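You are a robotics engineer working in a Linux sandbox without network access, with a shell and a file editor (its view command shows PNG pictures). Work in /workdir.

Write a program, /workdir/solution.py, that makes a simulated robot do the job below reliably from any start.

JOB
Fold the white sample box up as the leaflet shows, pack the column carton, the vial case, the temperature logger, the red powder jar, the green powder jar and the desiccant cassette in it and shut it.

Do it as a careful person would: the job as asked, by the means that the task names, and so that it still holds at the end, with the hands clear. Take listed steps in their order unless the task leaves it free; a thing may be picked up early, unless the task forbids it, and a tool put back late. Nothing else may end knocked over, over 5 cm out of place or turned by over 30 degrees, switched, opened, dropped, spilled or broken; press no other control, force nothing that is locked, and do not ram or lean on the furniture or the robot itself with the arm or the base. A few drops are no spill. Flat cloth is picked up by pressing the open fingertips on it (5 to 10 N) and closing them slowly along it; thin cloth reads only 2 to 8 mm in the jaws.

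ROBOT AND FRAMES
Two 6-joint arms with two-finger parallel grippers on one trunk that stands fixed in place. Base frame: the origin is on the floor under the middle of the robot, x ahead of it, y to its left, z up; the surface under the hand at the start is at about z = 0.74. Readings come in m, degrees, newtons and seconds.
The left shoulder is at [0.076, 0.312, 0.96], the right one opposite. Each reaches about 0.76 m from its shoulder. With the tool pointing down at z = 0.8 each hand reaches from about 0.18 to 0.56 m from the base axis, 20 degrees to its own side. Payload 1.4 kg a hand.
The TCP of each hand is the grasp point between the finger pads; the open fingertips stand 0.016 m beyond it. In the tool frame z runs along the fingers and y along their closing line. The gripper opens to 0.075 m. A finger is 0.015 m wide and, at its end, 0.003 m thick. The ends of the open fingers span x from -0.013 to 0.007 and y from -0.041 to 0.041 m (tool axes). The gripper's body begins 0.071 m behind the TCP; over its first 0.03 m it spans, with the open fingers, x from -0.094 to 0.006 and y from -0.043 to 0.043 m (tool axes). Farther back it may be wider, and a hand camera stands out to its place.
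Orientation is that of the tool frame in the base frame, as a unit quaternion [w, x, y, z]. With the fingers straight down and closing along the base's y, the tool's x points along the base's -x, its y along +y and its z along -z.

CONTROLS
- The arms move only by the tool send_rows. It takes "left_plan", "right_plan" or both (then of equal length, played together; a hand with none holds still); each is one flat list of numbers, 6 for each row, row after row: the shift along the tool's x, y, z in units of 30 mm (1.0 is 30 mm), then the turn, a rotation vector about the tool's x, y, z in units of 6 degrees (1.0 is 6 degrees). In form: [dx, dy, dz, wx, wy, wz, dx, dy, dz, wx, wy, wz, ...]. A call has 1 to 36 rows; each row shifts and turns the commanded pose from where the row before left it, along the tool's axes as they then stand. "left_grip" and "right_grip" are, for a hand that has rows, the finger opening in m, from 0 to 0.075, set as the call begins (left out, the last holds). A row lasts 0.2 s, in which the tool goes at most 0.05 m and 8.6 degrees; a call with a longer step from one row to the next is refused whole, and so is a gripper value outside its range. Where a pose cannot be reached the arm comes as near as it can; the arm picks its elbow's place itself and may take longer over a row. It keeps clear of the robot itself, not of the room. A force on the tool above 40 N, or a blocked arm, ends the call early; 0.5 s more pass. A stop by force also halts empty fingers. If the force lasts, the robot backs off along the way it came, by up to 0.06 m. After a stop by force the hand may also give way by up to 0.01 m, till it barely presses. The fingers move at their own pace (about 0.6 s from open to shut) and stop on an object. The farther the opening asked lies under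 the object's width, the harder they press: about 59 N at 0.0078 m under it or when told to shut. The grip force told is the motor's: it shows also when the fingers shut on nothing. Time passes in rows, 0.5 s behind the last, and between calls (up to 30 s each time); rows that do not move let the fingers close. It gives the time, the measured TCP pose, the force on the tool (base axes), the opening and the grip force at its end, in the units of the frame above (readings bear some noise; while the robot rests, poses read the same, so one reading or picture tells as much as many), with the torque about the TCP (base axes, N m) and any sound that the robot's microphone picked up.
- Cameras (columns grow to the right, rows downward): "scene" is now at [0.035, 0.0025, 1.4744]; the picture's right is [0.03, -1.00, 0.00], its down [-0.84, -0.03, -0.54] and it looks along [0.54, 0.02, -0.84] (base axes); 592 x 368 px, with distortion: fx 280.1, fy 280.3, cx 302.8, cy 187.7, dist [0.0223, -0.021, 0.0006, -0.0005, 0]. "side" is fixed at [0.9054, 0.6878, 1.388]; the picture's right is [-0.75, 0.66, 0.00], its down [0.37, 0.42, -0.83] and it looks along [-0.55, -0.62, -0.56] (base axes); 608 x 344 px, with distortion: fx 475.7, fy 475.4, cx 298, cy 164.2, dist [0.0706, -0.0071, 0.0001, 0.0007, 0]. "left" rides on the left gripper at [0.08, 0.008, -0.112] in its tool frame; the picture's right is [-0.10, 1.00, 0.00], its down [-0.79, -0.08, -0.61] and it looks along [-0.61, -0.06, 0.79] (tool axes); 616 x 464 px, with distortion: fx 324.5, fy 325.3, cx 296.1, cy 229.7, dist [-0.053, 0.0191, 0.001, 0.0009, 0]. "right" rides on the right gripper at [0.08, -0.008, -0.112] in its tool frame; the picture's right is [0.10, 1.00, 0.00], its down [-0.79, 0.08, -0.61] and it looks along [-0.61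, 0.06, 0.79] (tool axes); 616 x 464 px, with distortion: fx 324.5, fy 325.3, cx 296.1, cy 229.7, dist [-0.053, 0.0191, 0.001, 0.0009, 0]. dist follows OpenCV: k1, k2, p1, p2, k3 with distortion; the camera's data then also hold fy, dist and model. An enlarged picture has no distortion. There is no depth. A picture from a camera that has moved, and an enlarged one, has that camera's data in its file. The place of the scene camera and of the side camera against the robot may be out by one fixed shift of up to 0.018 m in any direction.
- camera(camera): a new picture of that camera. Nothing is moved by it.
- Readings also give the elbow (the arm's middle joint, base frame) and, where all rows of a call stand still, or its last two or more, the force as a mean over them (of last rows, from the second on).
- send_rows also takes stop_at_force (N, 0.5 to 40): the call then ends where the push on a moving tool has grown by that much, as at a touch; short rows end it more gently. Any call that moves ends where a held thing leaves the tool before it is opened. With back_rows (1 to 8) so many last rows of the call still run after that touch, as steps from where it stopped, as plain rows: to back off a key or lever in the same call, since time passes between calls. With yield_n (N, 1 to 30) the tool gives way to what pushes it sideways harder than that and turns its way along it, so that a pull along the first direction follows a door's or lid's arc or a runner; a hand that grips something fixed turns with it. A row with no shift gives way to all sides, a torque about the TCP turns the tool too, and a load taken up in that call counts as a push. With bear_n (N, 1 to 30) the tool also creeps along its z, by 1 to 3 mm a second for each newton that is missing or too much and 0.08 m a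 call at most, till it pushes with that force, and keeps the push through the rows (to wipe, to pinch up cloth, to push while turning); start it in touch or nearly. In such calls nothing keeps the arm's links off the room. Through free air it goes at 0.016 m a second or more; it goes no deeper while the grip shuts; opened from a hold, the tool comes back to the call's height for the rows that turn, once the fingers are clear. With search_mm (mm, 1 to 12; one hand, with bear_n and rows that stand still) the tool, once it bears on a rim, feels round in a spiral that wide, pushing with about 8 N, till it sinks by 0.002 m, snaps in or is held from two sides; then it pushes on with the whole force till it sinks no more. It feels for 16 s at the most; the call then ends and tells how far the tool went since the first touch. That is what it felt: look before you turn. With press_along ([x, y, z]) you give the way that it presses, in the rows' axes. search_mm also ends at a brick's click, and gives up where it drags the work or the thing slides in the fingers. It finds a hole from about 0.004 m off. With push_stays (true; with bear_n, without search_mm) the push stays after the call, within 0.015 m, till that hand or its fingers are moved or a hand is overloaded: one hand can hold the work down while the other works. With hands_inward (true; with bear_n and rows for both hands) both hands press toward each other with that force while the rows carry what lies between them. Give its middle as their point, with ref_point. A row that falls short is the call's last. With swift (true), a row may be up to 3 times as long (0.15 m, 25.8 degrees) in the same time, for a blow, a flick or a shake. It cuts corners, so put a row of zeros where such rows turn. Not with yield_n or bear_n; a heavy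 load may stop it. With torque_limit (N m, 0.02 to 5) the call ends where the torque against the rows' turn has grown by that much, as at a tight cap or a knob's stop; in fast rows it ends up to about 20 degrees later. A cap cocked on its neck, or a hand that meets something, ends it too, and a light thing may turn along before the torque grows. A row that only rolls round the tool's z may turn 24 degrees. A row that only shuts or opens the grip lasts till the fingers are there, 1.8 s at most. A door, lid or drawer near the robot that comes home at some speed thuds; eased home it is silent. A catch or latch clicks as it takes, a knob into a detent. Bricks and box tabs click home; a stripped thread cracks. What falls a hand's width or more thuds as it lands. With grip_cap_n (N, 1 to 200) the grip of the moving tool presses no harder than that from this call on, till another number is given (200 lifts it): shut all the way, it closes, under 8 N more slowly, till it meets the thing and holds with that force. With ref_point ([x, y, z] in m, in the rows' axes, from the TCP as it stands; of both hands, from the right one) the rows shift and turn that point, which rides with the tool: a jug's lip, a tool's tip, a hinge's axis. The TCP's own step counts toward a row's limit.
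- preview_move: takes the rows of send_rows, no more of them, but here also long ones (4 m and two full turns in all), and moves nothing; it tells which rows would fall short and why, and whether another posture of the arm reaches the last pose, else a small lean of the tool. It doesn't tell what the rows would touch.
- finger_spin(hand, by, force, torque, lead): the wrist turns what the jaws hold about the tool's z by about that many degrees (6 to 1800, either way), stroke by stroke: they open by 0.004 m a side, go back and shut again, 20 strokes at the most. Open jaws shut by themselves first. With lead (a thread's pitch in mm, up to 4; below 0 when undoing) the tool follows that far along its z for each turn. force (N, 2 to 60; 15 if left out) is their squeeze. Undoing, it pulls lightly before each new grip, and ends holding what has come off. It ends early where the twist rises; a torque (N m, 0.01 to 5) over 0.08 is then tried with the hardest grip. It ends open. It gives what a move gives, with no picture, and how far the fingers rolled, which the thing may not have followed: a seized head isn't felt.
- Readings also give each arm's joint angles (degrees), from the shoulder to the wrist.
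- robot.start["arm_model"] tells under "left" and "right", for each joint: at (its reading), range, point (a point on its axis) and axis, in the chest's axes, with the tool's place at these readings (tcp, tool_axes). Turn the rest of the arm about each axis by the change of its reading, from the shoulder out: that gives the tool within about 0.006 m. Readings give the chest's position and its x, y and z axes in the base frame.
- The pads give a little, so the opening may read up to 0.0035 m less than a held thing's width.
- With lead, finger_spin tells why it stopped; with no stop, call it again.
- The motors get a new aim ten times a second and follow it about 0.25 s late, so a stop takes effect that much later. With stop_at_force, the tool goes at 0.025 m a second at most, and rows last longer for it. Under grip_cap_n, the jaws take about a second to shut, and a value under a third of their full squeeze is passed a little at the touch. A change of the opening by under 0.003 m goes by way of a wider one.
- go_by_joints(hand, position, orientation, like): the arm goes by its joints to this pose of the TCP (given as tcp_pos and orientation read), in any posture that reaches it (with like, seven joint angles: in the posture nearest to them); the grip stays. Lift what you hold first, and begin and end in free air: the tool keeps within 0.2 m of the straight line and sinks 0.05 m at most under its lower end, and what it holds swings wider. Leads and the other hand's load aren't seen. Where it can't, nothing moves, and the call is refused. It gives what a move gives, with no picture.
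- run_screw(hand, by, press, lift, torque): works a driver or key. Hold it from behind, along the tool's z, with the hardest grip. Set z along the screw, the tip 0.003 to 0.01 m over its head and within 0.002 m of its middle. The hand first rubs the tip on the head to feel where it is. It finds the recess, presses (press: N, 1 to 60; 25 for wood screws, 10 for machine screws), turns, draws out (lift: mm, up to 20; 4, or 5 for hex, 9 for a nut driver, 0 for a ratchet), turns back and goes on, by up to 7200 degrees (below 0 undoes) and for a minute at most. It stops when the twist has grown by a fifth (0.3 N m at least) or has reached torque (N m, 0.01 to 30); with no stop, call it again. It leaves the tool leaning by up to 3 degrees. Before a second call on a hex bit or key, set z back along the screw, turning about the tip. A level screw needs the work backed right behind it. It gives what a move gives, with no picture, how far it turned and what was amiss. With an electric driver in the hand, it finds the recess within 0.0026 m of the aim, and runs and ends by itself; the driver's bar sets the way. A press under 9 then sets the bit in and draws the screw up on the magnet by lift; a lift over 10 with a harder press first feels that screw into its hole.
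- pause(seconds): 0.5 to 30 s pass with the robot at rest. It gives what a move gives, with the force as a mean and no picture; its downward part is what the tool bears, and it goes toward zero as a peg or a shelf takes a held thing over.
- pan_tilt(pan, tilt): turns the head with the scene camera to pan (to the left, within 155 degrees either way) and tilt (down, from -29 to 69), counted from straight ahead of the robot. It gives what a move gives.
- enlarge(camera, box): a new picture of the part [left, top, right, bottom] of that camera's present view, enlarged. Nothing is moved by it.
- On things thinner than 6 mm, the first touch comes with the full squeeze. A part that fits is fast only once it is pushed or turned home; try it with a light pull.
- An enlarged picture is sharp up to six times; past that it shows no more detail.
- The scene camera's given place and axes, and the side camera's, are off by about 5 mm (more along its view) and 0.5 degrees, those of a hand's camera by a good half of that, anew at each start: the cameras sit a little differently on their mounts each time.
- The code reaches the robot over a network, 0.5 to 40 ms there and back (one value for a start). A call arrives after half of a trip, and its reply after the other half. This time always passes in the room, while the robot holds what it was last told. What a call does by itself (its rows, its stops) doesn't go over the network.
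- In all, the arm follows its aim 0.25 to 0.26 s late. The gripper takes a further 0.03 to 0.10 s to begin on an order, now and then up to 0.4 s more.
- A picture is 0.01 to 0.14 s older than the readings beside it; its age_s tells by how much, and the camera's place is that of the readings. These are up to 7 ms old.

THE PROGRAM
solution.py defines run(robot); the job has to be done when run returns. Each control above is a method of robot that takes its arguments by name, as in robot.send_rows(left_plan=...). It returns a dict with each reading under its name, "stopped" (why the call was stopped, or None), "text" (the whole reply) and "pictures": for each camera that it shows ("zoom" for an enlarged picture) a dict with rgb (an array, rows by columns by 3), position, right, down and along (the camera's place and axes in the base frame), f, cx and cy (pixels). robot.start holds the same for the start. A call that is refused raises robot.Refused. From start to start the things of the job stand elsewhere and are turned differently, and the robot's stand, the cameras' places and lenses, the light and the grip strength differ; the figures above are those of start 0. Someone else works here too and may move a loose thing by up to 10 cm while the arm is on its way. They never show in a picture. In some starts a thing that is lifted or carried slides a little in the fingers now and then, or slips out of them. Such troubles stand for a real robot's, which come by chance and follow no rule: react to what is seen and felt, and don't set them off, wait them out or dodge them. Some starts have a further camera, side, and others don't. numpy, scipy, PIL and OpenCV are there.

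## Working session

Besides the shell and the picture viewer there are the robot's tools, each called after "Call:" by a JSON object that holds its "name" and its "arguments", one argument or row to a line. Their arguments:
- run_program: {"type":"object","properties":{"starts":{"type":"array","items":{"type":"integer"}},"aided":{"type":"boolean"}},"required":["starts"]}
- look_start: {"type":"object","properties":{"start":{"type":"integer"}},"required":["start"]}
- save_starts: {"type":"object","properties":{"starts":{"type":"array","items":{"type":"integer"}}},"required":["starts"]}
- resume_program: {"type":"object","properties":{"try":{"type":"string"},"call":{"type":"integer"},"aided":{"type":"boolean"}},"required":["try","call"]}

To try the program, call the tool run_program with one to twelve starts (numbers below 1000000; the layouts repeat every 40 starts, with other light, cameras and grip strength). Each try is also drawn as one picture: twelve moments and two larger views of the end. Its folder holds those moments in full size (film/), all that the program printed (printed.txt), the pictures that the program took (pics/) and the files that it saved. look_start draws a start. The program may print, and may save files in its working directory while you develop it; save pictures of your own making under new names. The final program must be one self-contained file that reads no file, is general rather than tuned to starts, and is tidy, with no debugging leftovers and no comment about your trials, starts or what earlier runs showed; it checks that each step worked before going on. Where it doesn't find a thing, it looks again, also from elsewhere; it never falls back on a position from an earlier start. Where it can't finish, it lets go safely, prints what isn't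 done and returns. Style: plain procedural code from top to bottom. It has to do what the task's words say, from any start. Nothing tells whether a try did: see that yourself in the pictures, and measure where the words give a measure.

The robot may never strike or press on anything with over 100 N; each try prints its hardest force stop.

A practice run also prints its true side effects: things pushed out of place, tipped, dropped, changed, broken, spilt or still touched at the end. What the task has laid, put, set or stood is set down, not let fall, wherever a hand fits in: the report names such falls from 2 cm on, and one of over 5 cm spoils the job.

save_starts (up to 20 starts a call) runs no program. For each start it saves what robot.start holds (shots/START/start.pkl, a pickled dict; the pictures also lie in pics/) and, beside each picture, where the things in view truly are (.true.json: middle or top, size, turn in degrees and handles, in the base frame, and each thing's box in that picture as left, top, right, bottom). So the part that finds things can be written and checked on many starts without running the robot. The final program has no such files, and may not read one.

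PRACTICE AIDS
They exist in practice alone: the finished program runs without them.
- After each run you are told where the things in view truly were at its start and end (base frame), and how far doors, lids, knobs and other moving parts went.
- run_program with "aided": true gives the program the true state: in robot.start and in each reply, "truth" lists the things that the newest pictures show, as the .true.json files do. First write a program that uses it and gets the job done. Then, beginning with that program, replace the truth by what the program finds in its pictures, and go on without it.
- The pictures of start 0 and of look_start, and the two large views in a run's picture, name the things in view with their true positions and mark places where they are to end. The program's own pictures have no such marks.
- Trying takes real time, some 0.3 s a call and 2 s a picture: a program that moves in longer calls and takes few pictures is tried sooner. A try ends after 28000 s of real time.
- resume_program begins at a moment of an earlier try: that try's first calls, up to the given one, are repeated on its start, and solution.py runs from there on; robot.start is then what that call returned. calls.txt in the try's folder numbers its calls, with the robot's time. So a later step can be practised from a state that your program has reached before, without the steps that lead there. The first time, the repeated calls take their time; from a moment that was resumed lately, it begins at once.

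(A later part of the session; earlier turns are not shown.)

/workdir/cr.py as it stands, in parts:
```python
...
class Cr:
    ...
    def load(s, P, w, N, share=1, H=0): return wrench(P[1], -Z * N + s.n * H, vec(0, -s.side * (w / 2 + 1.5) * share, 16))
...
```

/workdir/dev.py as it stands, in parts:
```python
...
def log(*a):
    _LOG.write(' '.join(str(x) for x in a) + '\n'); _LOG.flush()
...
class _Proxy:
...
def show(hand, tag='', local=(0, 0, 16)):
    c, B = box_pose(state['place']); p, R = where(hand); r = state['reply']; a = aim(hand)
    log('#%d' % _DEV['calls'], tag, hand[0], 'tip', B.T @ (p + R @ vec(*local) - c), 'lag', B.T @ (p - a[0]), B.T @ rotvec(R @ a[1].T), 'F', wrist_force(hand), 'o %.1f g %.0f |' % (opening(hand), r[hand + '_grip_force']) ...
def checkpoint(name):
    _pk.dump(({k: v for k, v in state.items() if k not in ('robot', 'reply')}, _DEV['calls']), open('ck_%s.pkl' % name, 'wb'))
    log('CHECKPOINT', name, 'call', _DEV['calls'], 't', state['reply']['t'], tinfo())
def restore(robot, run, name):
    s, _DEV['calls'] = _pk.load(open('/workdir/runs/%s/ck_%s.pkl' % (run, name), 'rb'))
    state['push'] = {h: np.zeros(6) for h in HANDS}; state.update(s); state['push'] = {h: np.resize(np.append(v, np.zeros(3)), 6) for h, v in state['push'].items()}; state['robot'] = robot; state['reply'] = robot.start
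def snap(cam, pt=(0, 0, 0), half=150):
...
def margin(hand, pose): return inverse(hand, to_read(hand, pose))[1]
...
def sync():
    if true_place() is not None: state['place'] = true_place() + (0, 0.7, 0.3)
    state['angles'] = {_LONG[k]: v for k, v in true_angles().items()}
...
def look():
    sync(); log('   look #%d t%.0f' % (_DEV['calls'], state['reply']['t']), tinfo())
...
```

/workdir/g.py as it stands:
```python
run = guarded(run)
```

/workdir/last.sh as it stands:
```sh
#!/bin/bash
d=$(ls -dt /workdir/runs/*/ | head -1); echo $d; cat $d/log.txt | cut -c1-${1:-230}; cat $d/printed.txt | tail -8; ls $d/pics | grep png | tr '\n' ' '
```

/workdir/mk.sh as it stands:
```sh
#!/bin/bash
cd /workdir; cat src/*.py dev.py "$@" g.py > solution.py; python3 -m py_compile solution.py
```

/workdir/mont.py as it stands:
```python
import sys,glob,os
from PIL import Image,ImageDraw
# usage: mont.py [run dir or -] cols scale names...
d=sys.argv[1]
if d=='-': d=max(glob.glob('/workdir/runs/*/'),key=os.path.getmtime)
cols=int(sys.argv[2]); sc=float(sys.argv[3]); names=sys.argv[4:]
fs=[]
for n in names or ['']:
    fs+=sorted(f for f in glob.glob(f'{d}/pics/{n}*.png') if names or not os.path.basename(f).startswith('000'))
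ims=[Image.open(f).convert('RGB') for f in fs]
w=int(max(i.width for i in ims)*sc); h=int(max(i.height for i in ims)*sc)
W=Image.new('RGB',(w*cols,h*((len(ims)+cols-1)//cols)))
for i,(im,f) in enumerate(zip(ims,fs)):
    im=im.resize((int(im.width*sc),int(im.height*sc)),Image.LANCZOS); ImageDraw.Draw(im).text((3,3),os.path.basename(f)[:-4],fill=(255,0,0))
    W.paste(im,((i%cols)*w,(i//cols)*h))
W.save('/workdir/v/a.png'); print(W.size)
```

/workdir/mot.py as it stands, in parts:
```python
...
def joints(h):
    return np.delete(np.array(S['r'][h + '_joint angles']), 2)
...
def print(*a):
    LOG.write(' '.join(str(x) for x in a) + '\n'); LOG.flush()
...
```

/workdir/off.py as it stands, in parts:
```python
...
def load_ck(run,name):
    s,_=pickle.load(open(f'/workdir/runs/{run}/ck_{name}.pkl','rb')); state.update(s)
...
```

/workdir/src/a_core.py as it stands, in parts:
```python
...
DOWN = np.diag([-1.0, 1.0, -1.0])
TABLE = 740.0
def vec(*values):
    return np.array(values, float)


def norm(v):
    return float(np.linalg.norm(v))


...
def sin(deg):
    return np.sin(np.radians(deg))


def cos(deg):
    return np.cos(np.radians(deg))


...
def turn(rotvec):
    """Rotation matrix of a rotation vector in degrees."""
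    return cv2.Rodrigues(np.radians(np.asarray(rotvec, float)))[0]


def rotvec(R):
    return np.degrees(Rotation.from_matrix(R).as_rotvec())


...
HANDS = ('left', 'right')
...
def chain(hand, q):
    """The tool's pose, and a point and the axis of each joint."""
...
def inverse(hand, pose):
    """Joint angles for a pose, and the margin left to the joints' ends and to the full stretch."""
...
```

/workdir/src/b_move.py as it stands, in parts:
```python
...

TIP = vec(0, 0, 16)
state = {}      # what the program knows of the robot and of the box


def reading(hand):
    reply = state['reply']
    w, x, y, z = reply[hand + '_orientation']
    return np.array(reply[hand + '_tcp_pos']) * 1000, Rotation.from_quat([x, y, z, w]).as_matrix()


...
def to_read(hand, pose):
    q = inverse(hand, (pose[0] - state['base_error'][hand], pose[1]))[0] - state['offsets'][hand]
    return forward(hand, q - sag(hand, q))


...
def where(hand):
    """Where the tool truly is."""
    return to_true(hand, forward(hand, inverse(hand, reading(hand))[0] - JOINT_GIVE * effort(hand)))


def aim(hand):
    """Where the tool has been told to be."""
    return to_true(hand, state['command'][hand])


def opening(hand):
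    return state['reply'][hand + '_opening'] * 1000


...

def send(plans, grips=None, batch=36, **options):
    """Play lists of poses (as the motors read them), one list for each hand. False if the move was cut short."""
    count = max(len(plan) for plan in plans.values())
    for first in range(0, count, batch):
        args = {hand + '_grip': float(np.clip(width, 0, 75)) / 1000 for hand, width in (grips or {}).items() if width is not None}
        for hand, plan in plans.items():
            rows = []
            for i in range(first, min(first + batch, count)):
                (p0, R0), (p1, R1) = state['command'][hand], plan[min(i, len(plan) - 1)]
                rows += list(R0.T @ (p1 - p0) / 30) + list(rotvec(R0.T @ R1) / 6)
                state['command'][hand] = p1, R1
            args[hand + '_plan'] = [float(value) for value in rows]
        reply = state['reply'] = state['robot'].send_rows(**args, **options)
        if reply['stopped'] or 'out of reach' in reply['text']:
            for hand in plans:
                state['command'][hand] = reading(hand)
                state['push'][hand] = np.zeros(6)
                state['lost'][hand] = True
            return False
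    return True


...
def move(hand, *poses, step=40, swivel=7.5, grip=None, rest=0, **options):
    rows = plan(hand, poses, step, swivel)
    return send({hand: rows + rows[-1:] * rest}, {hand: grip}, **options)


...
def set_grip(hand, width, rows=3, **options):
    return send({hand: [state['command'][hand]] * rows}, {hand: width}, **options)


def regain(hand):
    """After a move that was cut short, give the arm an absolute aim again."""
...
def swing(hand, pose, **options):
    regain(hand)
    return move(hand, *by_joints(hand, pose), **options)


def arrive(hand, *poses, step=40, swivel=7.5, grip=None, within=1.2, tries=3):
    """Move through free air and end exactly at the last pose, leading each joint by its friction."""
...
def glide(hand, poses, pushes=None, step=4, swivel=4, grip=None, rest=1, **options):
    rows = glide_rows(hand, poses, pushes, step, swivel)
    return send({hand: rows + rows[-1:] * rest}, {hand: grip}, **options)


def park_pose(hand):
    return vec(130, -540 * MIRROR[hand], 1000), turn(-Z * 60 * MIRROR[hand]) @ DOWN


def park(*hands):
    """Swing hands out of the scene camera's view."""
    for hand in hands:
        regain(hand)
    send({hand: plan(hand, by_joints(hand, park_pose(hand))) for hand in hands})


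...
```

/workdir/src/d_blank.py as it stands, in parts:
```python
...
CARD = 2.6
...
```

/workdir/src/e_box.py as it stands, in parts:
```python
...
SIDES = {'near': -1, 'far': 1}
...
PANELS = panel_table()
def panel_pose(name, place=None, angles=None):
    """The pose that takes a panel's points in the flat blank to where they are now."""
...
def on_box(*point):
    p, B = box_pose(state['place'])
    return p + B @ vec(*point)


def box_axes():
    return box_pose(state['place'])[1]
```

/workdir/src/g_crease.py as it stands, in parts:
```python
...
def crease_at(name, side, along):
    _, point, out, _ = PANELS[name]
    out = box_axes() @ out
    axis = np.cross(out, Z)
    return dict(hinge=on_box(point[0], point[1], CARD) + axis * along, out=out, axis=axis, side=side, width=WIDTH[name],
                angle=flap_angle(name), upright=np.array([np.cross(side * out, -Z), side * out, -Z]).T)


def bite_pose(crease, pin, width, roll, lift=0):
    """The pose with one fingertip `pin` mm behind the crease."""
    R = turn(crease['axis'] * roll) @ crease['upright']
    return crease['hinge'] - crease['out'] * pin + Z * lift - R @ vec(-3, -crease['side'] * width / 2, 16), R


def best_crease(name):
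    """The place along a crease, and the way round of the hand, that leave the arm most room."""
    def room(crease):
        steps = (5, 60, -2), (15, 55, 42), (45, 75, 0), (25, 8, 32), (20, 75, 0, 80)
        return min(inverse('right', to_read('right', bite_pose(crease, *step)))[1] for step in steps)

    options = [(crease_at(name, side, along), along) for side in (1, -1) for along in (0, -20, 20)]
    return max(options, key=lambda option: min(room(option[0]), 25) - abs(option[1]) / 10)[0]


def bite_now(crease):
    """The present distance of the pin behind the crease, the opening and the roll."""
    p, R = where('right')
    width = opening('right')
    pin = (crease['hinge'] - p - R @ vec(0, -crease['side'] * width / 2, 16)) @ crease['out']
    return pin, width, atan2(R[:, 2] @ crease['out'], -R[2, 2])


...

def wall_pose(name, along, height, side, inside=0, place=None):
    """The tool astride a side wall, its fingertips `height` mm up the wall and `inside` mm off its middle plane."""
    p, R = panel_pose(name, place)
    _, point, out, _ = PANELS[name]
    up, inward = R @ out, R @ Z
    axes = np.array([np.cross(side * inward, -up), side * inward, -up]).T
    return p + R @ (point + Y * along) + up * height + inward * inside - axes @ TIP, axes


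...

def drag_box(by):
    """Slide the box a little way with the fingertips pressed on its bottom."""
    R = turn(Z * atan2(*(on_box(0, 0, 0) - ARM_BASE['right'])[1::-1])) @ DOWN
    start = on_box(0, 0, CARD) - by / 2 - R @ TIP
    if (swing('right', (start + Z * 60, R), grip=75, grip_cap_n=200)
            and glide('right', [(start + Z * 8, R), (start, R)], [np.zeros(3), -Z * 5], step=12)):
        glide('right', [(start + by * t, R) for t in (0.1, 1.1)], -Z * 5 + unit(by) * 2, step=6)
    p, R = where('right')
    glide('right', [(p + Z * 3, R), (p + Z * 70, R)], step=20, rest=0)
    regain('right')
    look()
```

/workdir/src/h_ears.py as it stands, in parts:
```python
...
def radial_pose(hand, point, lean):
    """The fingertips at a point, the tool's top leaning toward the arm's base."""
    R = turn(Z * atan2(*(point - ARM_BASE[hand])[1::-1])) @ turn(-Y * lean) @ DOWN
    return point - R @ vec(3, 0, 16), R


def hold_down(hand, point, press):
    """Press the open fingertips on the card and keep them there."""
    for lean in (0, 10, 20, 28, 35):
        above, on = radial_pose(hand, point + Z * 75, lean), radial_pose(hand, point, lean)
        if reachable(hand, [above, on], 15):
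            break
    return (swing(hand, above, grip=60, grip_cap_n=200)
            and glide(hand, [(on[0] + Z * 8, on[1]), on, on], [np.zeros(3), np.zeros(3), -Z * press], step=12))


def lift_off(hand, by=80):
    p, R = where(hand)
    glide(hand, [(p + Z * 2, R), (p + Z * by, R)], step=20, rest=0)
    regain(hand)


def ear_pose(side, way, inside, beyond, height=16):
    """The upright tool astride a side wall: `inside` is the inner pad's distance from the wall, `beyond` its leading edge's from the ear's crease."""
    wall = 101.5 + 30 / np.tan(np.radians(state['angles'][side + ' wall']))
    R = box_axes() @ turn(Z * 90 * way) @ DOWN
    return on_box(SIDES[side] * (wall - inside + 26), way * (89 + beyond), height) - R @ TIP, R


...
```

```bash
cd /workdir && ./last.sh 200 2>/dev/null | sed -e 's/ lag \[[^]]*\] \[[^]]*\]//' ; python3 mont.py - 2 1
```

```text
/workdir/runs/032_start17/
   look #128 t228 nS~79 fS=75 nBE~1 box [ 309. -186.    6.]
  #129 TEXT ["right hand out of reach, approached as far as the arm can: row 7 (row 7: the arm would meet the robot's body; short by 0.005 m and 0.0 degrees)"]
   look #132 t233 nS=79 fS=75 nBE=1 box [ 309. -186.    6.]
CHECKPOINT walls call 132 t 232.6 nS=79 fS=75 nBE=1 box [ 309. -186.    6.]
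#134 hold l tip [ 64.7 164.    3.6] F [ -2.   -1.  -16.5] o 59.8 g 0 | nS=79 fS=75 nBE~1 box [ 309. -186.    6.]
  #135 TEXT ["right hand out of reach, approached as far as the arm can: row 3 (row 3: the arm would meet the robot's body; short by 0.024 m and 1.0 degrees)"]
   look #137 t244 nS=79 fS=75 nBE~1 box [ 309. -186.    6.]
  #140 TEXT ['left hand out of reach, approached as far as the arm can: row 3 (row 3: the arm would meet the other arm; short by 0.005 m and 1.0 degrees)', 'the left forearm leant on something, up to 
#140 hold l tip [-12.1 158.3  77.6] F [0. 0. 0.] o 60.0 g 0 | nS=79 fS=75 nBE~1 box [ 309. -186.    6.]
  #141 TEXT ['right hand out of reach, approached as far as the arm can: row 1 (row 1: the arm would meet the other arm; short by 0.038 m and 0.0 degrees)', 'the left forearm leant on something, up to
  #142 TEXT ['right hand out of reach, approached as far as the arm can: row 2 (row 2: the arm would meet the other arm; short by 0.015 m and 1.0 degrees)', 'the left forearm leant on something, up to
  #143 TEXT ['the right forearm leant on something, up to 4 N']
   look #143 t250 nS=79 fS=75 nBE~1 box [ 309. -186.    6.]
  #144 TEXT ['the left forearm leant on something, up to 4 N']
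  #146 TEXT ['left hand out of reach, approached as far as the arm can: row 3 (row 3: the arm would meet the other arm; short by 0.023 m and 0.0 degrees)']
#146 hold l tip [ -6.4 129.9 126.6] F [0. 0. 0.] o 60.0 g 0 | nS=79 fS=75 nBE=1 box [ 309. -186.    6.]
  #147 TEXT ['right hand out of reach, approached as far as the arm can: row 1 (row 1: the arm would meet the other arm; short by 0.003 m and 2.0 degrees)']
  #148 TEXT ['right hand out of reach, approached as far as the arm can: row 2 (row 2: the arm would meet the other arm; short by 0.014 m and 1.0 degrees)']
   look #149 t257 nS=79 fS=75 nBE=1 box [ 309. -186.    6.]
  #150 TEXT ['right hand out of reach, approached as far as the arm can: row 2 (row 2: the arm would meet the other arm; short by 0.006 m and 3.0 degrees)', 'the right forearm leant on something, up t
  #151 TEXT ['right hand out of reach, approached as far as the arm can: row 2 (row 2: the arm would meet the other arm; short by 0.015 m and 1.0 degrees)']
   look #152 t260 nS=79 fS=75 nBE=1 box [ 309. -186.    6.]
  #153 TEXT ['left hand out of reach, approached as far as the arm can: row 5 (row 5: joint 4 at its end (1 is at the shoulder); short by 0.01 m and 0.0 degrees)']
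CHECKPOINT ears call 154 t 262.6 nS=79 fS=75 nBE=1 box [ 309. -186.    6.]
173_zoom.png 192_zoom.png (1216, 373)
```

View /workdir/v/a.png

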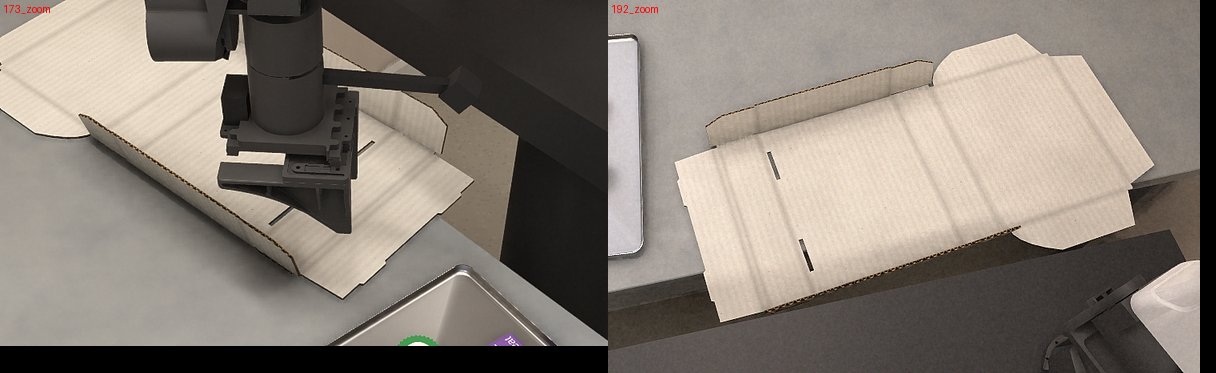

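```bash
cd /workdir && cat > e20.py <<'E'
import re
def probe(hand, poses):
    rows, last = [], state['command'][hand]
    for p1, R1 in poses:
        p0, R0 = last; rows += list(R0.T @ (p1 - p0) / 30) + list(rotvec(R0.T @ R1) / 6); last = p1, R1
    try: return state['robot'].preview_move(**{hand + '_plan': [float(v) for v in rows]})['text']
    except Exception as e: return 'EXC ' + str(e)
def line(hand, p, R, d, n=30, step=5):
    t = probe(hand, [(p + Z * max(900 - p[2], 0), R), (p, R)] + [(p + d * step * (i + 1), R) for i in range(n)])
    m = re.search(r'rows? (\d+)[^:]*: ([^;]*); short by ([\d.]+) m', t)
    return (p + d * (step * (int(m.group(1)) - 2) - float(m.group(3)) * 1000), m.group(2)[-22:]) if m else t[:200]
def run(robot):
    robot = _Proxy(robot); restore(robot, '008_start17', 'cal'); sync()
    swing('right', (vec(330, -200, 900), DOWN))
    log(probe('right', [(vec(300, -200, 800), DOWN), (vec(100, -200, 800), DOWN)]))
    res = []
    for y in (-60, -500):
        for z in (760, 800, 850, 900, 950):
            for spin in ((90, 0) if y > -100 else (-90, 0)):
                R = turn(Z * spin) @ DOWN
                r = line('right', vec(290, y, z), R, -X, 34, 6); log('plate', y, z, spin, r); res.append(('plate', R, r))
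    swing('right', (vec(330, -300, 900), DOWN))
    L = (vec(380, 20, 800), turn(Z * -40) @ DOWN)
    swing('left', (L[0] + Z * 100, L[1])); move('left', L); L = reading('left')
    for x in (260, 320, 380, 440):
        for spin in (90, 0, -70):
            R = turn(Z * spin) @ DOWN
            r = line('right', vec(x, -230, 800), R, Y, 34, 7); log('arm', x, spin, r); res.append(('arm', R, r))
    _pk.dump((L, res), open('probe.pkl', 'wb'))
E
./mk.sh e20.py
```

```text
(no output)
```

Call:
{"name": "resume_program", "arguments": {
  "try": "008_start17",
  "call": 34
}}

```text
start 17: the program ran to its end; ended at 76 s after 37 calls; force stops 0; side effects: none; picture: runs/033_start17/film.png
truly, at the start (base frame, m): white sample box middle [0.433, -0.177, 0.741], turned 175.0 degrees; column carton middle [0.537, 0.143, 0.754], turned -93.0 degrees; white sample box inside top [0.433, -0.178, 0.743], turned 175.0 degrees; vial case middle [0.471, 0.191, 0.754], turned -102.0 degrees; temperature logger middle [0.462, 0.098, 0.752], turned -16.0 degrees; red powder jar middle [0.4, 0.206, 0.754], turned -96.0 degrees; green powder jar middle [0.39, 0.107, 0.754], turned -96.0 degrees; desiccant cassette middle [0.338, 0.162, 0.753], turned -101.0 degrees; steel sample tray middle [0.437, 0.152, 0.746], turned -96.0 degrees; white sample box right front ear middle [0.317, -0.054, 0.741], turned to -0.0 degrees (shut 90.0, open 0.0); white sample box right side middle [0.307, -0.166, 0.741], turned to 0.0 degrees (shut 90.0, open 0.0); white sample box inner wall middle [0.446, -0.012, 0.741], turned to -0.0 degrees (shut 90.0, open 0.0); white sample box wall top middle [0.444, -0.039, 0.741], turned to -0.0 degrees (shut 90.0, open 0.0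); white sample box front wall middle [0.442, -0.066, 0.741], turned to -0.0 degrees (shut 90.0, open 0.0); white sample box right back ear middle [0.299, -0.276, 0.741], turned to 0.0 degrees (shut 90.0, open 0.0); white sample box back wall middle [0.424, -0.287, 0.741], turned to -0.0 degrees (shut 90.0, open 0.0)
truly, at the end (base frame, m): white sample box middle [0.433, -0.177, 0.741], turned 175.0 degrees; column carton middle [0.537, 0.143, 0.754], turned -93.0 degrees; white sample box inside top [0.433, -0.178, 0.743], turned 175.0 degrees; vial case middle [0.471, 0.191, 0.754], turned -102.0 degrees; temperature logger middle [0.462, 0.098, 0.752], turned -16.0 degrees; red powder jar middle [0.4, 0.206, 0.754], turned -96.0 degrees; green powder jar middle [0.39, 0.107, 0.754], turned -96.0 degrees; desiccant cassette middle [0.338, 0.162, 0.753], turned -101.0 degrees; white sample box inner wall middle [0.446, -0.012, 0.741], turned to -0.0 degrees (shut 90.0, open 0.0); white sample box wall top middle [0.444, -0.039, 0.741], turned to -0.0 degrees (shut 90.0, open 0.0); white sample box right front ear middle [0.317, -0.054, 0.741], turned to -0.0 degrees (shut 90.0, open 0.0); white sample box front wall middle [0.442, -0.066, 0.741], turned to -0.0 degrees (shut 90.0, open 0.0); white sample box right back ear middle [0.299, -0.276, 0.741], turned to 0.0 degrees (shut 90.0, open 0.0); steel sample tray middle [0.437, 0.152, 0.746], turned -96.0 degrees; white sample box right lid wing middle [0.3, -0.386, 0.741], turned to 0.0 degrees (shut 90.0, open 0.0); white sample box back wall middle [0.424, -0.287, 0.741], turned to -0.0 degrees (shut 90.0, open 0.0)
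truly, parts that move: white sample box right front ear turns from 90 (shut) to 0 (open) degrees: -0 at the start, -0 to -0 on the way, -0 at the end; white sample box right side turns from 90 (shut) to 0 (open) degrees: 0 at the start, 0 to 0 on the way, 0 at the end; white sample box inner wall turns from 90 (shut) to 0 (open) degrees: -0 at the start, -0 to -0 on the way, -0 at the end; white sample box wall top turns from 90 (shut) to 0 (open) degrees: -0 at the start, -0 to -0 on the way, -0 at the end; white sample box front wall turns from 90 (shut) to 0 (open) degrees: -0 at the start, -0 to -0 on the way, -0 at the end; white sample box right back ear turns from 90 (shut) to 0 (open) degrees: 0 at the start, 0 to 0 on the way, 0 at the end; white sample box back wall turns from 90 (shut) to 0 (open) degrees: -0 at the start, -0 to -0 on the way, -0 at the end; white sample box right lid wing turns from 90 (shut) to 0 (open) degrees: 0 at the start, 0 to 0 on the way, 0 at the end
```

```bash
cd /workdir && ./last.sh 260 2>/dev/null
```

```text
/workdir/runs/033_start17/
right hand would fall short: row 2 (row 2: the arm would meet the robot's body; short by 0.07 m and 0.0 degrees; no clear posture reaches the last pose from here)
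plate -60 760 90 (array([227., -60., 760.]), " meet the robot's body")
plate -60 760 0 (array([172., -60., 760.]), " meet the robot's body")
plate -60 800 90 (array([228., -60., 800.]), " meet the robot's body")
plate -60 800 0 (array([170., -60., 800.]), " meet the robot's body")
plate -60 850 90 (array([209., -60., 850.]), " meet the robot's body")
plate -60 850 0 (array([170., -60., 850.]), " meet the robot's body")
plate -60 900 90 every row is in reach
plate -60 900 0 every row is in reach
plate -60 950 90 every row is in reach
plate -60 950 0 every row is in reach
plate -500 760 -90 every row is in reach
plate -500 760 0 every row is in reach
plate -500 800 -90 every row is in reach
plate -500 800 0 every row is in reach
plate -500 850 -90 every row is in reach
plate -500 850 0 every row is in reach
plate -500 900 -90 every row is in reach
plate -500 900 0 every row is in reach
plate -500 950 -90 every row is in reach
plate -500 950 0 every row is in reach
arm 260 90 (array([260., -55., 800.]), 'uld meet the other arm')
arm 260 0 (array([260., -74., 800.]), 'uld meet the other arm')
arm 260 -70 (array([260., -14., 800.]), '(1 is at the shoulder)')
arm 320 90 (array([ 320., -135.,  800.]), 'uld meet the other arm')
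arm 320 0 (array([ 320., -114.,  800.]), 'uld meet the other arm')
arm 320 -70 (array([320., -62., 800.]), 'uld meet the other arm')
arm 380 90 (array([ 380., -173.,  800.]), 'uld meet the other arm')
arm 380 0 (array([ 380., -134.,  800.]), 'uld meet the other arm')
arm 380 -70 (array([ 380., -100.,  800.]), 'uld meet the other arm')
arm 440 90 (array([ 440., -171.,  800.]), 'uld meet the other arm')
arm 440 0 (array([ 440., -112.,  800.]), 'uld meet the other arm')
arm 440 -70 (array([ 440., -107.,  800.]), 'uld meet the other arm')
```

```bash
cd /workdir
python3 - <<'E'
s=open('src/b_move.py').read()
s=s.replace('''def send(plans,''','''def arm_spheres(hand, pose, width):
    """Spheres (x, y, z, radius) that cover a hand and its arm."""
    (p, R), joints, _ = chain(hand, inverse(hand, pose)[0])
    wide = max(width / 2 + 26, 46) - 25
    own = [(x, s * y, z, r) for s in (-1, 1) for x, y, z, r in ((-3, width / 2 + 2, 6, 12), (-20, width / 2 + 3, -35, 26), (-69, wide, -82, 27), (-18, wide, -82, 27))]
    own = np.array(own + [(-44.5, 0, -130, 45)])
    links = [a + (b - a) * t for a, b, count in zip(joints[1:4], joints[2:5], (5, 6, 2)) for t in np.arange(1, count + 1) / count]
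    return np.vstack([np.column_stack([p + own[:, :3] @ R.T, own[:, 3]]), np.column_stack([links, np.full(len(links), 42)])])


def clearance(hand, pose, width, other=None):
    """The gap between an arm and the rest of the robot. `other` is the other hand's pose, if it is to be elsewhere."""
    own = arm_spheres(hand, pose, width)
    name = HANDS[1 - HANDS.index(hand)]
    theirs = arm_spheres(name, where(name) if other is None else other, opening(name))
    arms = np.linalg.norm(own[:, None, :3] - theirs[:, :3], axis=2) - own[:, None, 3] - theirs[:, 3]
    plate = np.linalg.norm(own[:, :3] - np.clip(own[:, :3], *PLATE), axis=1) - own[:, 3]
    return min(arms.min(), plate.min())


def room(hand, poses, width=75, other=None):
    """The least margin along some poses: to the joints' ends, to the full stretch and to the robot itself."""
    return min(min(inverse(hand, pose)[1], inverse(hand, to_read(hand, pose))[1], clearance(hand, pose, width, other)) for pose in poses)


def first_fit(options, margin, enough=15):
    """The first option whose margin is enough, or else the one with the most."""
    best = None
    for option in options:
        value = margin(option)
        if best is None or value > best[0]:
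            best = value, option
        if value >= enough:
            break
    return best[1]


def send(plans,''')
s=s.replace("TIP = vec(0, 0, 16)\n","TIP = vec(0, 0, 16)\nPLATE = vec(-200, -450, 835), vec(164, 450, 880)      # the robot's base plate\n")
open('src/b_move.py','w').write(s)

s=open('src/g_crease.py').read()
a=s.index('def best_crease('); b=s.index('def bite_now(')
s=s[:a]+'''def best_crease(name):
    """The place along a crease, and the way round of the hand, that leave the arm room."""
    steps = (5, 60, -2), (15, 55, 36), (45, 75, 0), (25, 8, 32), (20, 75, 0, 80)
    return first_fit([crease_at(name, side, along) for along in (0, -20, 20, -35, 35) for side in (1, -1)],
                     lambda crease: room('right', [bite_pose(crease, *step) for step in steps]), 20)


'''+s[b:]
a=s.index('def wall_pose('); b=s.index('def drag_box(')
s=s[:a]+'''def wall_pose(name, side, height, place):
    """The tool astride a side wall, its fingertips `height` mm up the wall."""
    p, R = panel_pose(name, place)
    _, point, out, _ = PANELS[name]
    up, inward = R @ out, R @ Z
    axes = np.array([np.cross(side * inward, -up), side * inward, -up]).T
    return p + R @ point + up * height - axes @ TIP, axes


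def slide_box(goal):
    """Take hold of a side wall and slide the box to a new place."""
    places = [state['place'] + (goal - state['place']) * t for t in np.linspace(0, 1, 5)]
    grips = [(side + ' wall', way) for side in SIDES if state['angles'][side + ' wall'] > 60 for way in (1, -1)]
    grip = first_fit(grips, lambda grip: room('right', [wall_pose(*grip, height, place) for place in places for height in (18, 90)], 40))
    if swing('right', wall_pose(*grip, 90, places[0]), grip=40, grip_cap_n=200) and arrive('right', wall_pose(*grip, 18, places[0]), step=20):
        set_grip('right', 0, grip_cap_n=25)
        glide('right', [wall_pose(*grip, 18, place) for place in places[1:]], step=10, swivel=3)
        set_grip('right', 40, rows=2, grip_cap_n=200)
    p, R = aim('right')
    move('right', (p - R[:, 2] * 75, R))
    regain('right')
    look()


'''+s[b:]
open('src/g_crease.py','w').write(s)

s=open('src/h_ears.py').read()
a=s.index('def hold_down('); b=s.index('def lift_off(')
s=s[:a]+'''def hold_down(hand, point, press, least=0):
    """Press the open fingertips on the card and keep them there."""
    lean = first_fit(range(least, 36, 7), lambda lean: room(hand, [radial_pose(hand, point + Z * up, lean) for up in (0, 75)], 50))
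    on = radial_pose(hand, point, lean)
    return (swing(hand, (on[0] + Z * 75, on[1]), grip=50, grip_cap_n=200)
            and glide(hand, [(on[0] + Z * 8, on[1]), on, on], [np.zeros(3), np.zeros(3), -Z * press], step=12))


'''+s[b:]
a=s.index('def ear_pose(')
s=s[:a]+'''def ear_pose(side, way, lean, inside, beyond, height=16):
    """The tool astride a side wall: `inside` is the inner pad's distance from the wall, `beyond` its leading edge's from the ear's crease."""
    wall = 101.5 + 30 / np.tan(np.radians(state['angles'][side + ' wall']))
    R = box_axes() @ turn(-Y * SIDES[side] * lean[0]) @ turn(X * way * lean[1]) @ turn(Z * 90 * way) @ DOWN
    return on_box(SIDES[side] * (wall - inside), way * (83.1 + beyond), height + 15) - R @ vec(6, 26 * SIDES[side] * way, 1), R


def fold_ear(side, end):
    """Sweep an ear round its crease with one finger and pinch it against its wall."""
    way = {'front': 1, 'back': -1}[end]
    lean = first_fit([(0, 0), (8, 0), (8, 8), (16, 8), (16, 16), (22, 16)],
                     lambda lean: room('right', [ear_pose(side, way, lean, *step) for step in ((-22, 36, 85), (-22, 36), (36, 0), (20, -31))], 52))
    log('lean', lean, room('right', [ear_pose(side, way, lean, *step) for step in ((-22, 36, 85), (-22, 36), (36, 0), (20, -31))], 52))
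    arc = [ear_pose(side, way, lean, 36 * sin(angle) - 9 * max(cos(angle), 0), 36 * cos(angle)) for angle in range(0, 151, 15)]
    if (swing('right', ear_pose(side, way, lean, -22, 36, 85), grip=52, grip_cap_n=200)
            and glide('right', [ear_pose(side, way, lean, -22, 36)], step=15, rest=0)):
        for part in (arc[:3], arc[3:6], arc[6:9], arc[9:]):
            glide('right', part, step=7); show('right', 'arc')
        glide('right', [ear_pose(side, way, lean, 27.5, -31)], grip=0, grip_cap_n=20, rest=8); show('right', 'pinch')
    p, R = aim('right')
    glide('right', [(p, R), (p - R[:, 2] * 65, R)], step=12, grip=30, grip_cap_n=200, rest=0)
    regain('right')


def stand_by():
    """Draw the right hand back over the lid, out of the left one's way."""
    swing('right', radial_pose('right', vec(330, state['place'][1] - 150, TABLE + 130), 0))
'''
open('src/h_ears.py','w').write(s)
E
cat > e19.py <<'E'
def run(robot):
    robot = _Proxy(robot); restore(robot, '031_start17', 'far'); look()
    slide_box(vec(370, -200, 0)); stand_by(); checkpoint('walls')
    for side, end, spot in (('near', 'front', (65, 165)), ('far', 'front', (-65, 165)), ('far', 'back', None), ('near', 'back', None)):
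        if spot:
            assert hold_down('left', on_box(*spot, CARD), 15); show('left', 'hold')
        fold_ear(side, end); look()
        if side == 'near' and end == 'front': snap('side', (0, 60, 30), 170); stand_by(); lift_off('left')
    lift_off('left'); checkpoint('ears')
    park('left', 'right'); snap('scene', (0, -30, 20), 170)
E
./mk.sh e19.py
cat > a11.py <<'E'
from off import *
load_ck('008_start17','cal'); L,res=pickle.load(open('runs/033_start17/probe.pkl','rb'))
state['reply']={'left_opening':0.075,'right_opening':0.075}
print([round(clearance('right',(r[0],R),75,L if k=='arm' else park_pose('left'))) for k,R,r in res if not isinstance(r,str)])
load_ck('031_start17','far')
for place in ((370,-200,0),(400,-200,0),(350,-280,0),(400,-280,0)):
  state['place']=vec(*place); state['reply']={'left_opening':0.05,'right_opening':0.05}
  for side,way,spot in (('near',1,(65,165)),('far',1,(-65,165)),('far',-1,(-65,165)),('near',-1,(-65,165))):
    l=first_fit(range(0,36,7),lambda l:room('left',[radial_pose('left',on_box(*spot,z),l) for z in (0,75)],50,park_pose('right')))
    Lp=radial_pose('left',on_box(*spot,CARD),l)
    print(place,side,way,l,[round(room('right',[ear_pose(side,way,lean,*s) for s in ((-22,36,85),(-22,36),(36,0),(20,-31))],52,Lp)) for lean in [(0, 0), (8, 0), (8, 8), (16, 8), (16, 16), (22, 16)]])
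p,R=ear_pose('far',1,(10,10),30,0); print(box_axes().T@(p+R@vec(6,26,1)-on_box(0,0,0)),box_axes().T@(p+R@vec(6,-26,1)-on_box(0,0,0)),R[:,2])
E
python3 a11.py
```

```text
[-2, -1, -2, -3, -19, -3, 23, -5, 18, -4, -13, -8, 3, -1, 3, 4, -5, 37]
(370, -200, 0) near 1 14 [-4, 2, 3, 11, 11, 14]
(370, -200, 0) far 1 0 [-22, -13, 5, -12, 0, -14]
(370, -200, 0) far -1 0 [22, 28, 25, 25, 21, 21]
(370, -200, 0) near -1 0 [-4, 2, 3, 11, 11, 14]
(400, -200, 0) near 1 21 [26, 21, 32, 22, 32, 22]
(400, -200, 0) far 1 0 [-43, -35, -11, -15, -2, -15]
(400, -200, 0) far -1 0 [14, 28, 25, 25, 21, 21]
(400, -200, 0) near -1 0 [20, 28, 23, 24, 18, 19]
(350, -280, 0) near 1 21 [-24, -18, -16, -8, -8, -6]
(350, -280, 0) far 1 7 [19, 16, 24, 9, 8, -2]
(350, -280, 0) far -1 7 [22, 36, 37, 37, 33, 34]
(350, -280, 0) near -1 7 [-24, -18, -16, -8, -8, -6]
(400, -280, 0) near 1 28 [26, 31, 32, 24, 29, 19]
(400, -280, 0) far 1 14 [-10, 18, 24, 11, 10, 0]
(400, -280, 0) far -1 14 [3, 26, 30, 36, 33, 33]
(400, -280, 0) near -1 14 [26, 31, 32, 33, 35, 29]
[79.5 83.1 31. ] [130.7  83.1  40. ] [ 0.2  0.2 -1. ]
```

```bash
cd /workdir && sed -i 's/vec(6, 26 \* SIDES/vec(6, 23 * SIDES/; s/(-22, 36/(-20, 33/g; s/lean, -22, 36/lean, -20, 33/g; s/(36, 0), (20, -31))\], 52)/(33, 0), (20, -29))], 46)/g; s/36 \* sin(angle)/33 * sin(angle)/; s/36 \* cos(angle)/33 * cos(angle)/; s/grip=52/grip=46/; s/lean, 27.5, -31/lean, 24.5, -29/' src/h_ears.py && cat > a11.py <<'E'
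from off import *
load_ck('031_start17','far')
for place in ((385,-200,0),(385,-240,0),(385,-280,0),(385,-240,10),(385,-240,-10)):
  state['place']=vec(*place); state['reply']={'left_opening':0.05,'right_opening':0.05}
  for side,way,spot,least in (('near',1,(65,165),0),('far',1,(-50,175),0),('far',1,(-50,175),21),('far',1,(-50,175),28)):
    l=first_fit(range(least,36,7),lambda l:room('left',[radial_pose('left',on_box(*spot,z),l) for z in (0,75)],50,park_pose('right')))
    Lp=radial_pose('left',on_box(*spot,CARD),l)
    print(place,side,way,l,[round(room('right',[ear_pose(side,way,lean,*s) for s in ((-20,33,85),(-20,33),(33,0),(20,-29))],46,Lp)) for lean in [(0, 0), (8, 0), (8, 8), (16, 8), (16, 16), (22, 16)]])
E
python3 a11.py; sed -i 's/vec(370, -200, 0)/vec(385, -220, 0)/; s/(-65, 165)/(-50, 175)/; s/CARD), 15)/CARD), 15, 21)/' e19.py; ./mk.sh e19.py
```

```text
(385, -200, 0) near 1 14 [19, 24, 25, 22, 33, 26]
(385, -200, 0) far 1 0 [-24, -22, -2, -18, -12, -22]
(385, -200, 0) far 1 21 [-24, 4, 20, 9, 14, 5]
(385, -200, 0) far 1 28 [-24, 4, 20, 22, 27, 19]
(385, -240, 0) near 1 21 [19, 24, 25, 24, 33, 25]
(385, -240, 0) far 1 7 [-6, 3, 4, -9, -7, -18]
(385, -240, 0) far 1 21 [-6, 21, 21, 9, 13, 4]
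(385, -240, 0) far 1 28 [-6, 22, 29, 21, 26, 18]
(385, -280, 0) near 1 28 [19, 24, 25, 27, 32, 22]
(385, -280, 0) far 1 7 [-4, 2, 6, -7, -6, -17]
(385, -280, 0) far 1 21 [9, 21, 21, 9, 12, 3]
(385, -280, 0) far 1 28 [9, 27, 32, 21, 25, 17]
(385, -240, 10) near 1 14 [-11, 1, 4, 12, 13, 17]
(385, -240, 10) far 1 0 [-27, -13, -3, -21, -7, -20]
(385, -240, 10) far 1 21 [10, 24, 23, 10, 12, 3]
(385, -240, 10) far 1 28 [10, 28, 31, 19, 23, 14]
(385, -240, -10) near 1 28 [31, 13, 38, 20, 29, 19]
(385, -240, -10) far 1 7 [-19, -2, -1, -13, -7, -15]
(385, -240, -10) far 1 21 [-19, 9, 23, 11, 17, 9]
(385, -240, -10) far 1 28 [-19, 9, 26, 26, 31, 24]
```

Call:
{"name": "resume_program", "arguments": {
  "try": "031_start17",
  "call": 128,
  "aided": true
}}

```text
start 17: the program ran to its end; ended at 348 s after 49 calls; force stops 0; side effects: none; picture: runs/034_start17/film.png
truly, at the start (base frame, m): white sample box middle [0.433, -0.177, 0.741], turned 175.0 degrees; column carton middle [0.537, 0.143, 0.754], turned -93.0 degrees; white sample box inside top [0.433, -0.178, 0.743], turned 175.0 degrees; vial case middle [0.471, 0.191, 0.754], turned -102.0 degrees; temperature logger middle [0.462, 0.098, 0.752], turned -16.0 degrees; red powder jar middle [0.4, 0.206, 0.754], turned -96.0 degrees; green powder jar middle [0.39, 0.107, 0.754], turned -96.0 degrees; desiccant cassette middle [0.338, 0.162, 0.753], turned -101.0 degrees; steel sample tray middle [0.437, 0.152, 0.746], turned -96.0 degrees; white sample box right front ear middle [0.317, -0.054, 0.741], turned to -0.0 degrees (shut 90.0, open 0.0); white sample box right side middle [0.307, -0.166, 0.741], turned to 0.0 degrees (shut 90.0, open 0.0); white sample box inner wall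 middle [0.446, -0.012, 0.741], turned to -0.0 degrees (shut 90.0, open 0.0); white sample box wall top middle [0.444, -0.039, 0.741], turned to -0.0 degrees (shut 90.0, open 0.0); white sample box front wall middle [0.442, -0.066, 0.741], turned to -0.0 degrees (shut 90.0, open 0.0); white sample box right back ear middle [0.299, -0.276, 0.741], turned to 0.0 degrees (shut 90.0, open 0.0); white sample box back wall middle [0.424, -0.287, 0.741], turned to -0.0 degrees (shut 90.0, open 0.0)
truly, at the end (base frame, m): white sample box middle [0.403, -0.231, 0.742], turned -174.0 degrees; column carton middle [0.537, 0.143, 0.754], turned -93.0 degrees; white sample box inside top [0.403, -0.232, 0.743], turned -174.0 degrees; vial case middle [0.471, 0.191, 0.754], turned -102.0 degrees; temperature logger middle [0.462, 0.098, 0.752], turned -16.0 degrees; red powder jar middle [0.4, 0.206, 0.754], turned -96.0 degrees; green powder jar middle [0.39, 0.107, 0.754], turned -96.0 degrees; desiccant cassette middle [0.338, 0.162, 0.753], turned -101.0 degrees; white sample box right lid wing middle [0.31, -0.461, 0.742], turned to 0.1 degrees (shut 90.0, open 0.0); white sample box right back ear middle [0.311, -0.351, 0.765], turned to 3.4 degrees (shut 90.0, open 0.0); white sample box lid flap middle [0.435, -0.546, 0.741], turned to 0.0 degrees (shut 90.0, open 0.0); white sample box lid middle [0.425, -0.446, 0.741], turned to 0.1 degrees (shut 90.0, open 0.0); white sample box right side middle [0.298, -0.241, 0.765], turned to 80.5 degrees (shut 90.0, open 0.0); folded teal scrub top middle [0.468, 0.636, 0.769], turned -89.0 degrees; white sample box back wall middle [0.414, -0.341, 0.742], turned to -0.1 degrees (shut 90.0, open 0.0); folded teal scrub top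 middle [0.485, 0.641, 0.749], turned -91.0 degrees
truly, parts that move: white sample box right front ear turns from 90 (shut) to 0 (open) degrees: -0 at the start, -0 to 18.2 on the way, 5.9 at the end; white sample box right side turns from 90 (shut) to 0 (open) degrees: 0 at the start, 0 to 104.8 on the way, 80.5 at the end; white sample box inner wall turns from 90 (shut) to 0 (open) degrees: -0 at the start, -0 to 1.6 on the way, 0.4 at the end; white sample box wall top turns from 90 (shut) to 0 (open) degrees: -0 at the start, -0.4 to 1.1 on the way, -0.4 at the end; white sample box front wall turns from 90 (shut) to 0 (open) degrees: -0 at the start, -3.6 to 0.4 on the way, -0 at the end; white sample box right back ear turns from 90 (shut) to 0 (open) degrees: 0 at the start, 0 to 15.9 on the way, 3.4 at the end; white sample box back wall turns from 90 (shut) to 0 (open) degrees: -0 at the start, -2.5 to 0.2 on the way, -0.1 at the end; white sample box left side turns from 90 (shut) to 0 (open) degrees: 75 at the start, 73.9 to 108.8 on the way, 75 at the end
```

```bash
cd /workdir && ./last.sh 200 2>/dev/null | sed -e 's/ lag \[[^]]*\] \[[^]]*\]//' ; python3 mont.py - 2 1
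```

```text
/workdir/runs/034_start17/
   look #128 t228 nS~79 fS=75 nBE~1 box [ 309. -186.    6.]
   look #134 t244 nS~79 fS=74 nBE~1 box [ 385. -220.    0.]
CHECKPOINT walls call 135 t 246.6 nS=79 fS~74 nBE=1 box [ 385. -220.    0.]
#137 hold l tip [ 70.5 168.7   4.7] F [ -1.5  -1.3 -16.9] o 49.9 g 0 | nS~79 fS~74 nBE=1 box [ 385. -220.    0.]
lean (0, 0) 18.089825567016902
#140 arc r tip [-124.3  119.5   16.1] F [ 1.  -0.9 -1.7] o 46.4 g 0 | nS=93 fS=74 nFE=14 nBE~1 box [ 385. -220.    0.]
#141 arc r tip [-112.1  107.1   17.1] F [ 3.3 -2.5 -2.8] o 46.0 g 0 | nS=104 fS=74 nFE=18 nBE~1 F=-3 T=1 I=2 box [ 394. -224.    3.] tilt 1
#142 arc r tip [-110.3   84.4   16.8] F [ 3.2 -2.7 -4. ] o 46.0 g 0 | nS=105 fS=74 nFE=18 nBE~1 F=-4 T=1 I=2 box [ 404. -229.    6.] tilt 1
#143 arc r tip [-117.5   61.7   15.7] F [ 1.2 -0.5 -1.6] o 46.4 g 0 | nS=100 fS=74 nFE=6 nBE=1 box [ 404. -229.    6.]
#144 pinch r tip [-106.5   61.1   16.1] F [ 1.1 -0.6 -2.7] o 0.0 g 19 | nS=82 fS=74 nFE=6 nBE=1 box [ 404. -229.    6.]
   look #145 t273 nS=80 fS=74 nFE=6 nBE~1 F=-1 I=1 box [ 404. -229.    6.]
#150 hold l tip [-44.6 177.6   5. ] F [ -1.4  -1.  -17.8] o 49.8 g 0 | nS~80 fS~74 nFE=6 nBE=1 F=-1 box [ 404. -229.    6.]
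lean (8, 8) 19.994493939834726
#153 arc r tip [134.2 122.7  22.1] F [-1.3 -0.   1. ] o 45.9 g 0 | nS=80 fS=94 nFE=6 fFE=13 nBE~1 box [ 404. -229.    6.]
#154 arc r tip [123.1 112.6  27.4] F [-1.3 -1.5 -0.7] o 45.7 g 0 | nS=80 fS=102 nFE=6 fFE=17 nBE~1 F=-2 T=1 I=1 box [ 400. -232.    5.] tilt 1
#155 arc r tip [126.   89.3  30.2] F [-1.6 -1.9 -0.9] o 45.7 g 0 | nS=80 fS=99 nFE=6 fFE=13 nBE~1 box [ 394. -235.    3.]
#156 arc r tip [130.1  80.5  30.1] F [-0.5 -2.6 -2.1] o 45.9 g 0 | nS=80 fS=96 nFE=6 fFE=5 nBE~1 box [ 394. -235.    3.]
#157 pinch r tip [118.7  68.6  24.8] F [-1.5 -1.4  0.8] o 0.0 g 38 | nS=80 fS=80 nFE=6 fFE=5 nBE~1 box [ 392. -236.    2.]
   look #158 t303 nS=80 fS=75 nFE=6 fFE=5 nBE~1 F=-1 I=1 box [ 391. -237.    2.]
lean (8, 0) 31.165070597628144
#161 arc r tip [ 135.3 -118.2   21.2] F [-1.   0.1  0.7] o 45.9 g 0 | nS~80 fS=92 nFE=6 fFE~5 nBE~1 fBE=13 F=-1 box [ 391. -237.    2.]
#162 arc r tip [ 124.7 -112.2   26.5] F [-1.6  2.2 -1. ] o 45.7 g 0 | nS~80 fS=104 nFE=6 fFE~5 nBE~1 fBE=15 B=-2 box [ 391. -237.    2.]
#163 arc r tip [124.5 -81.8  28.4] F [-1.5  1.4 -1.3] o 45.7 g 0 | nS~80 fS=109 nFE=6 fFE~5 nBE~1 fBE=3 box [ 391. -237.    2.]
#164 arc r tip [130.6 -66.5  25.7] F [-1.1  1.1 -1. ] o 45.9 g 0 | nS~80 fS=103 nFE=6 fFE~5 nBE~1 fBE=3 box [ 391. -237.    2.]
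#165 pinch r tip [116.3 -61.   23.9] F [-0.5  0.5 -0.1] o 0.0 g 38 | nS~80 fS=90 nFE=6 fFE~5 nBE~1 fBE=3 box [ 391. -237.    2.]
   look #166 t325 nS~80 fS=75 nFE=6 fFE=5 nBE~1 fBE=3 box [ 387. -239.    1.]
lean (0, 0) 23.71492552654024
#169 arc r tip [-124.7 -117.2   16.5] F [ 1.   1.1 -2.6] o 45.9 g 0 | nS=96 fS~75 nFE=6 fFE~5 nBE=13 fBE~3 box [ 387. -239.    1.]
#170 arc r tip [-108.4 -104.3   15.4] F [ 1.8  2.4 -0.4] o 45.7 g 0 | nS=104 fS~75 nFE=6 fFE~5 nBE=16 fBE~3 B=-2 box [ 397. -234.    4.]
#171 arc r tip [-108.1  -74.    15.8] F [ 1.2  1.1 -0.4] o 45.9 g 0 | nS=100 fS~75 nFE=6 fFE~5 nBE=4 fBE~3 box [ 403. -231.    6.]
#172 arc r tip [-116.4  -61.3   15.6] F [ 0.9  1.3 -2.4] o 45.9 g 0 | nS=90 fS~75 nFE=6 fFE~5 nBE=4 fBE~3 box [ 403. -231.    6.]
#173 pinch r tip [-106.9  -59.3   16. ] F [0.7 0.1 0.3] o 0.0 g 26 | nS=80 fS~75 nFE=6 fFE~5 nBE=3 fBE~3 box [ 403. -231.    6.]
   look #174 t341 nS=80 fS~75 nFE=6 fFE=5 nBE=3 fBE~3 box [ 403. -231.    6.]
CHECKPOINT ears call 175 t 343.0 nS=80 fS~75 nFE=6 fFE=5 nBE=3 fBE~3 box [ 403. -231.    6.]
183_zoom.png 218_zoom.png (1216, 373)
```

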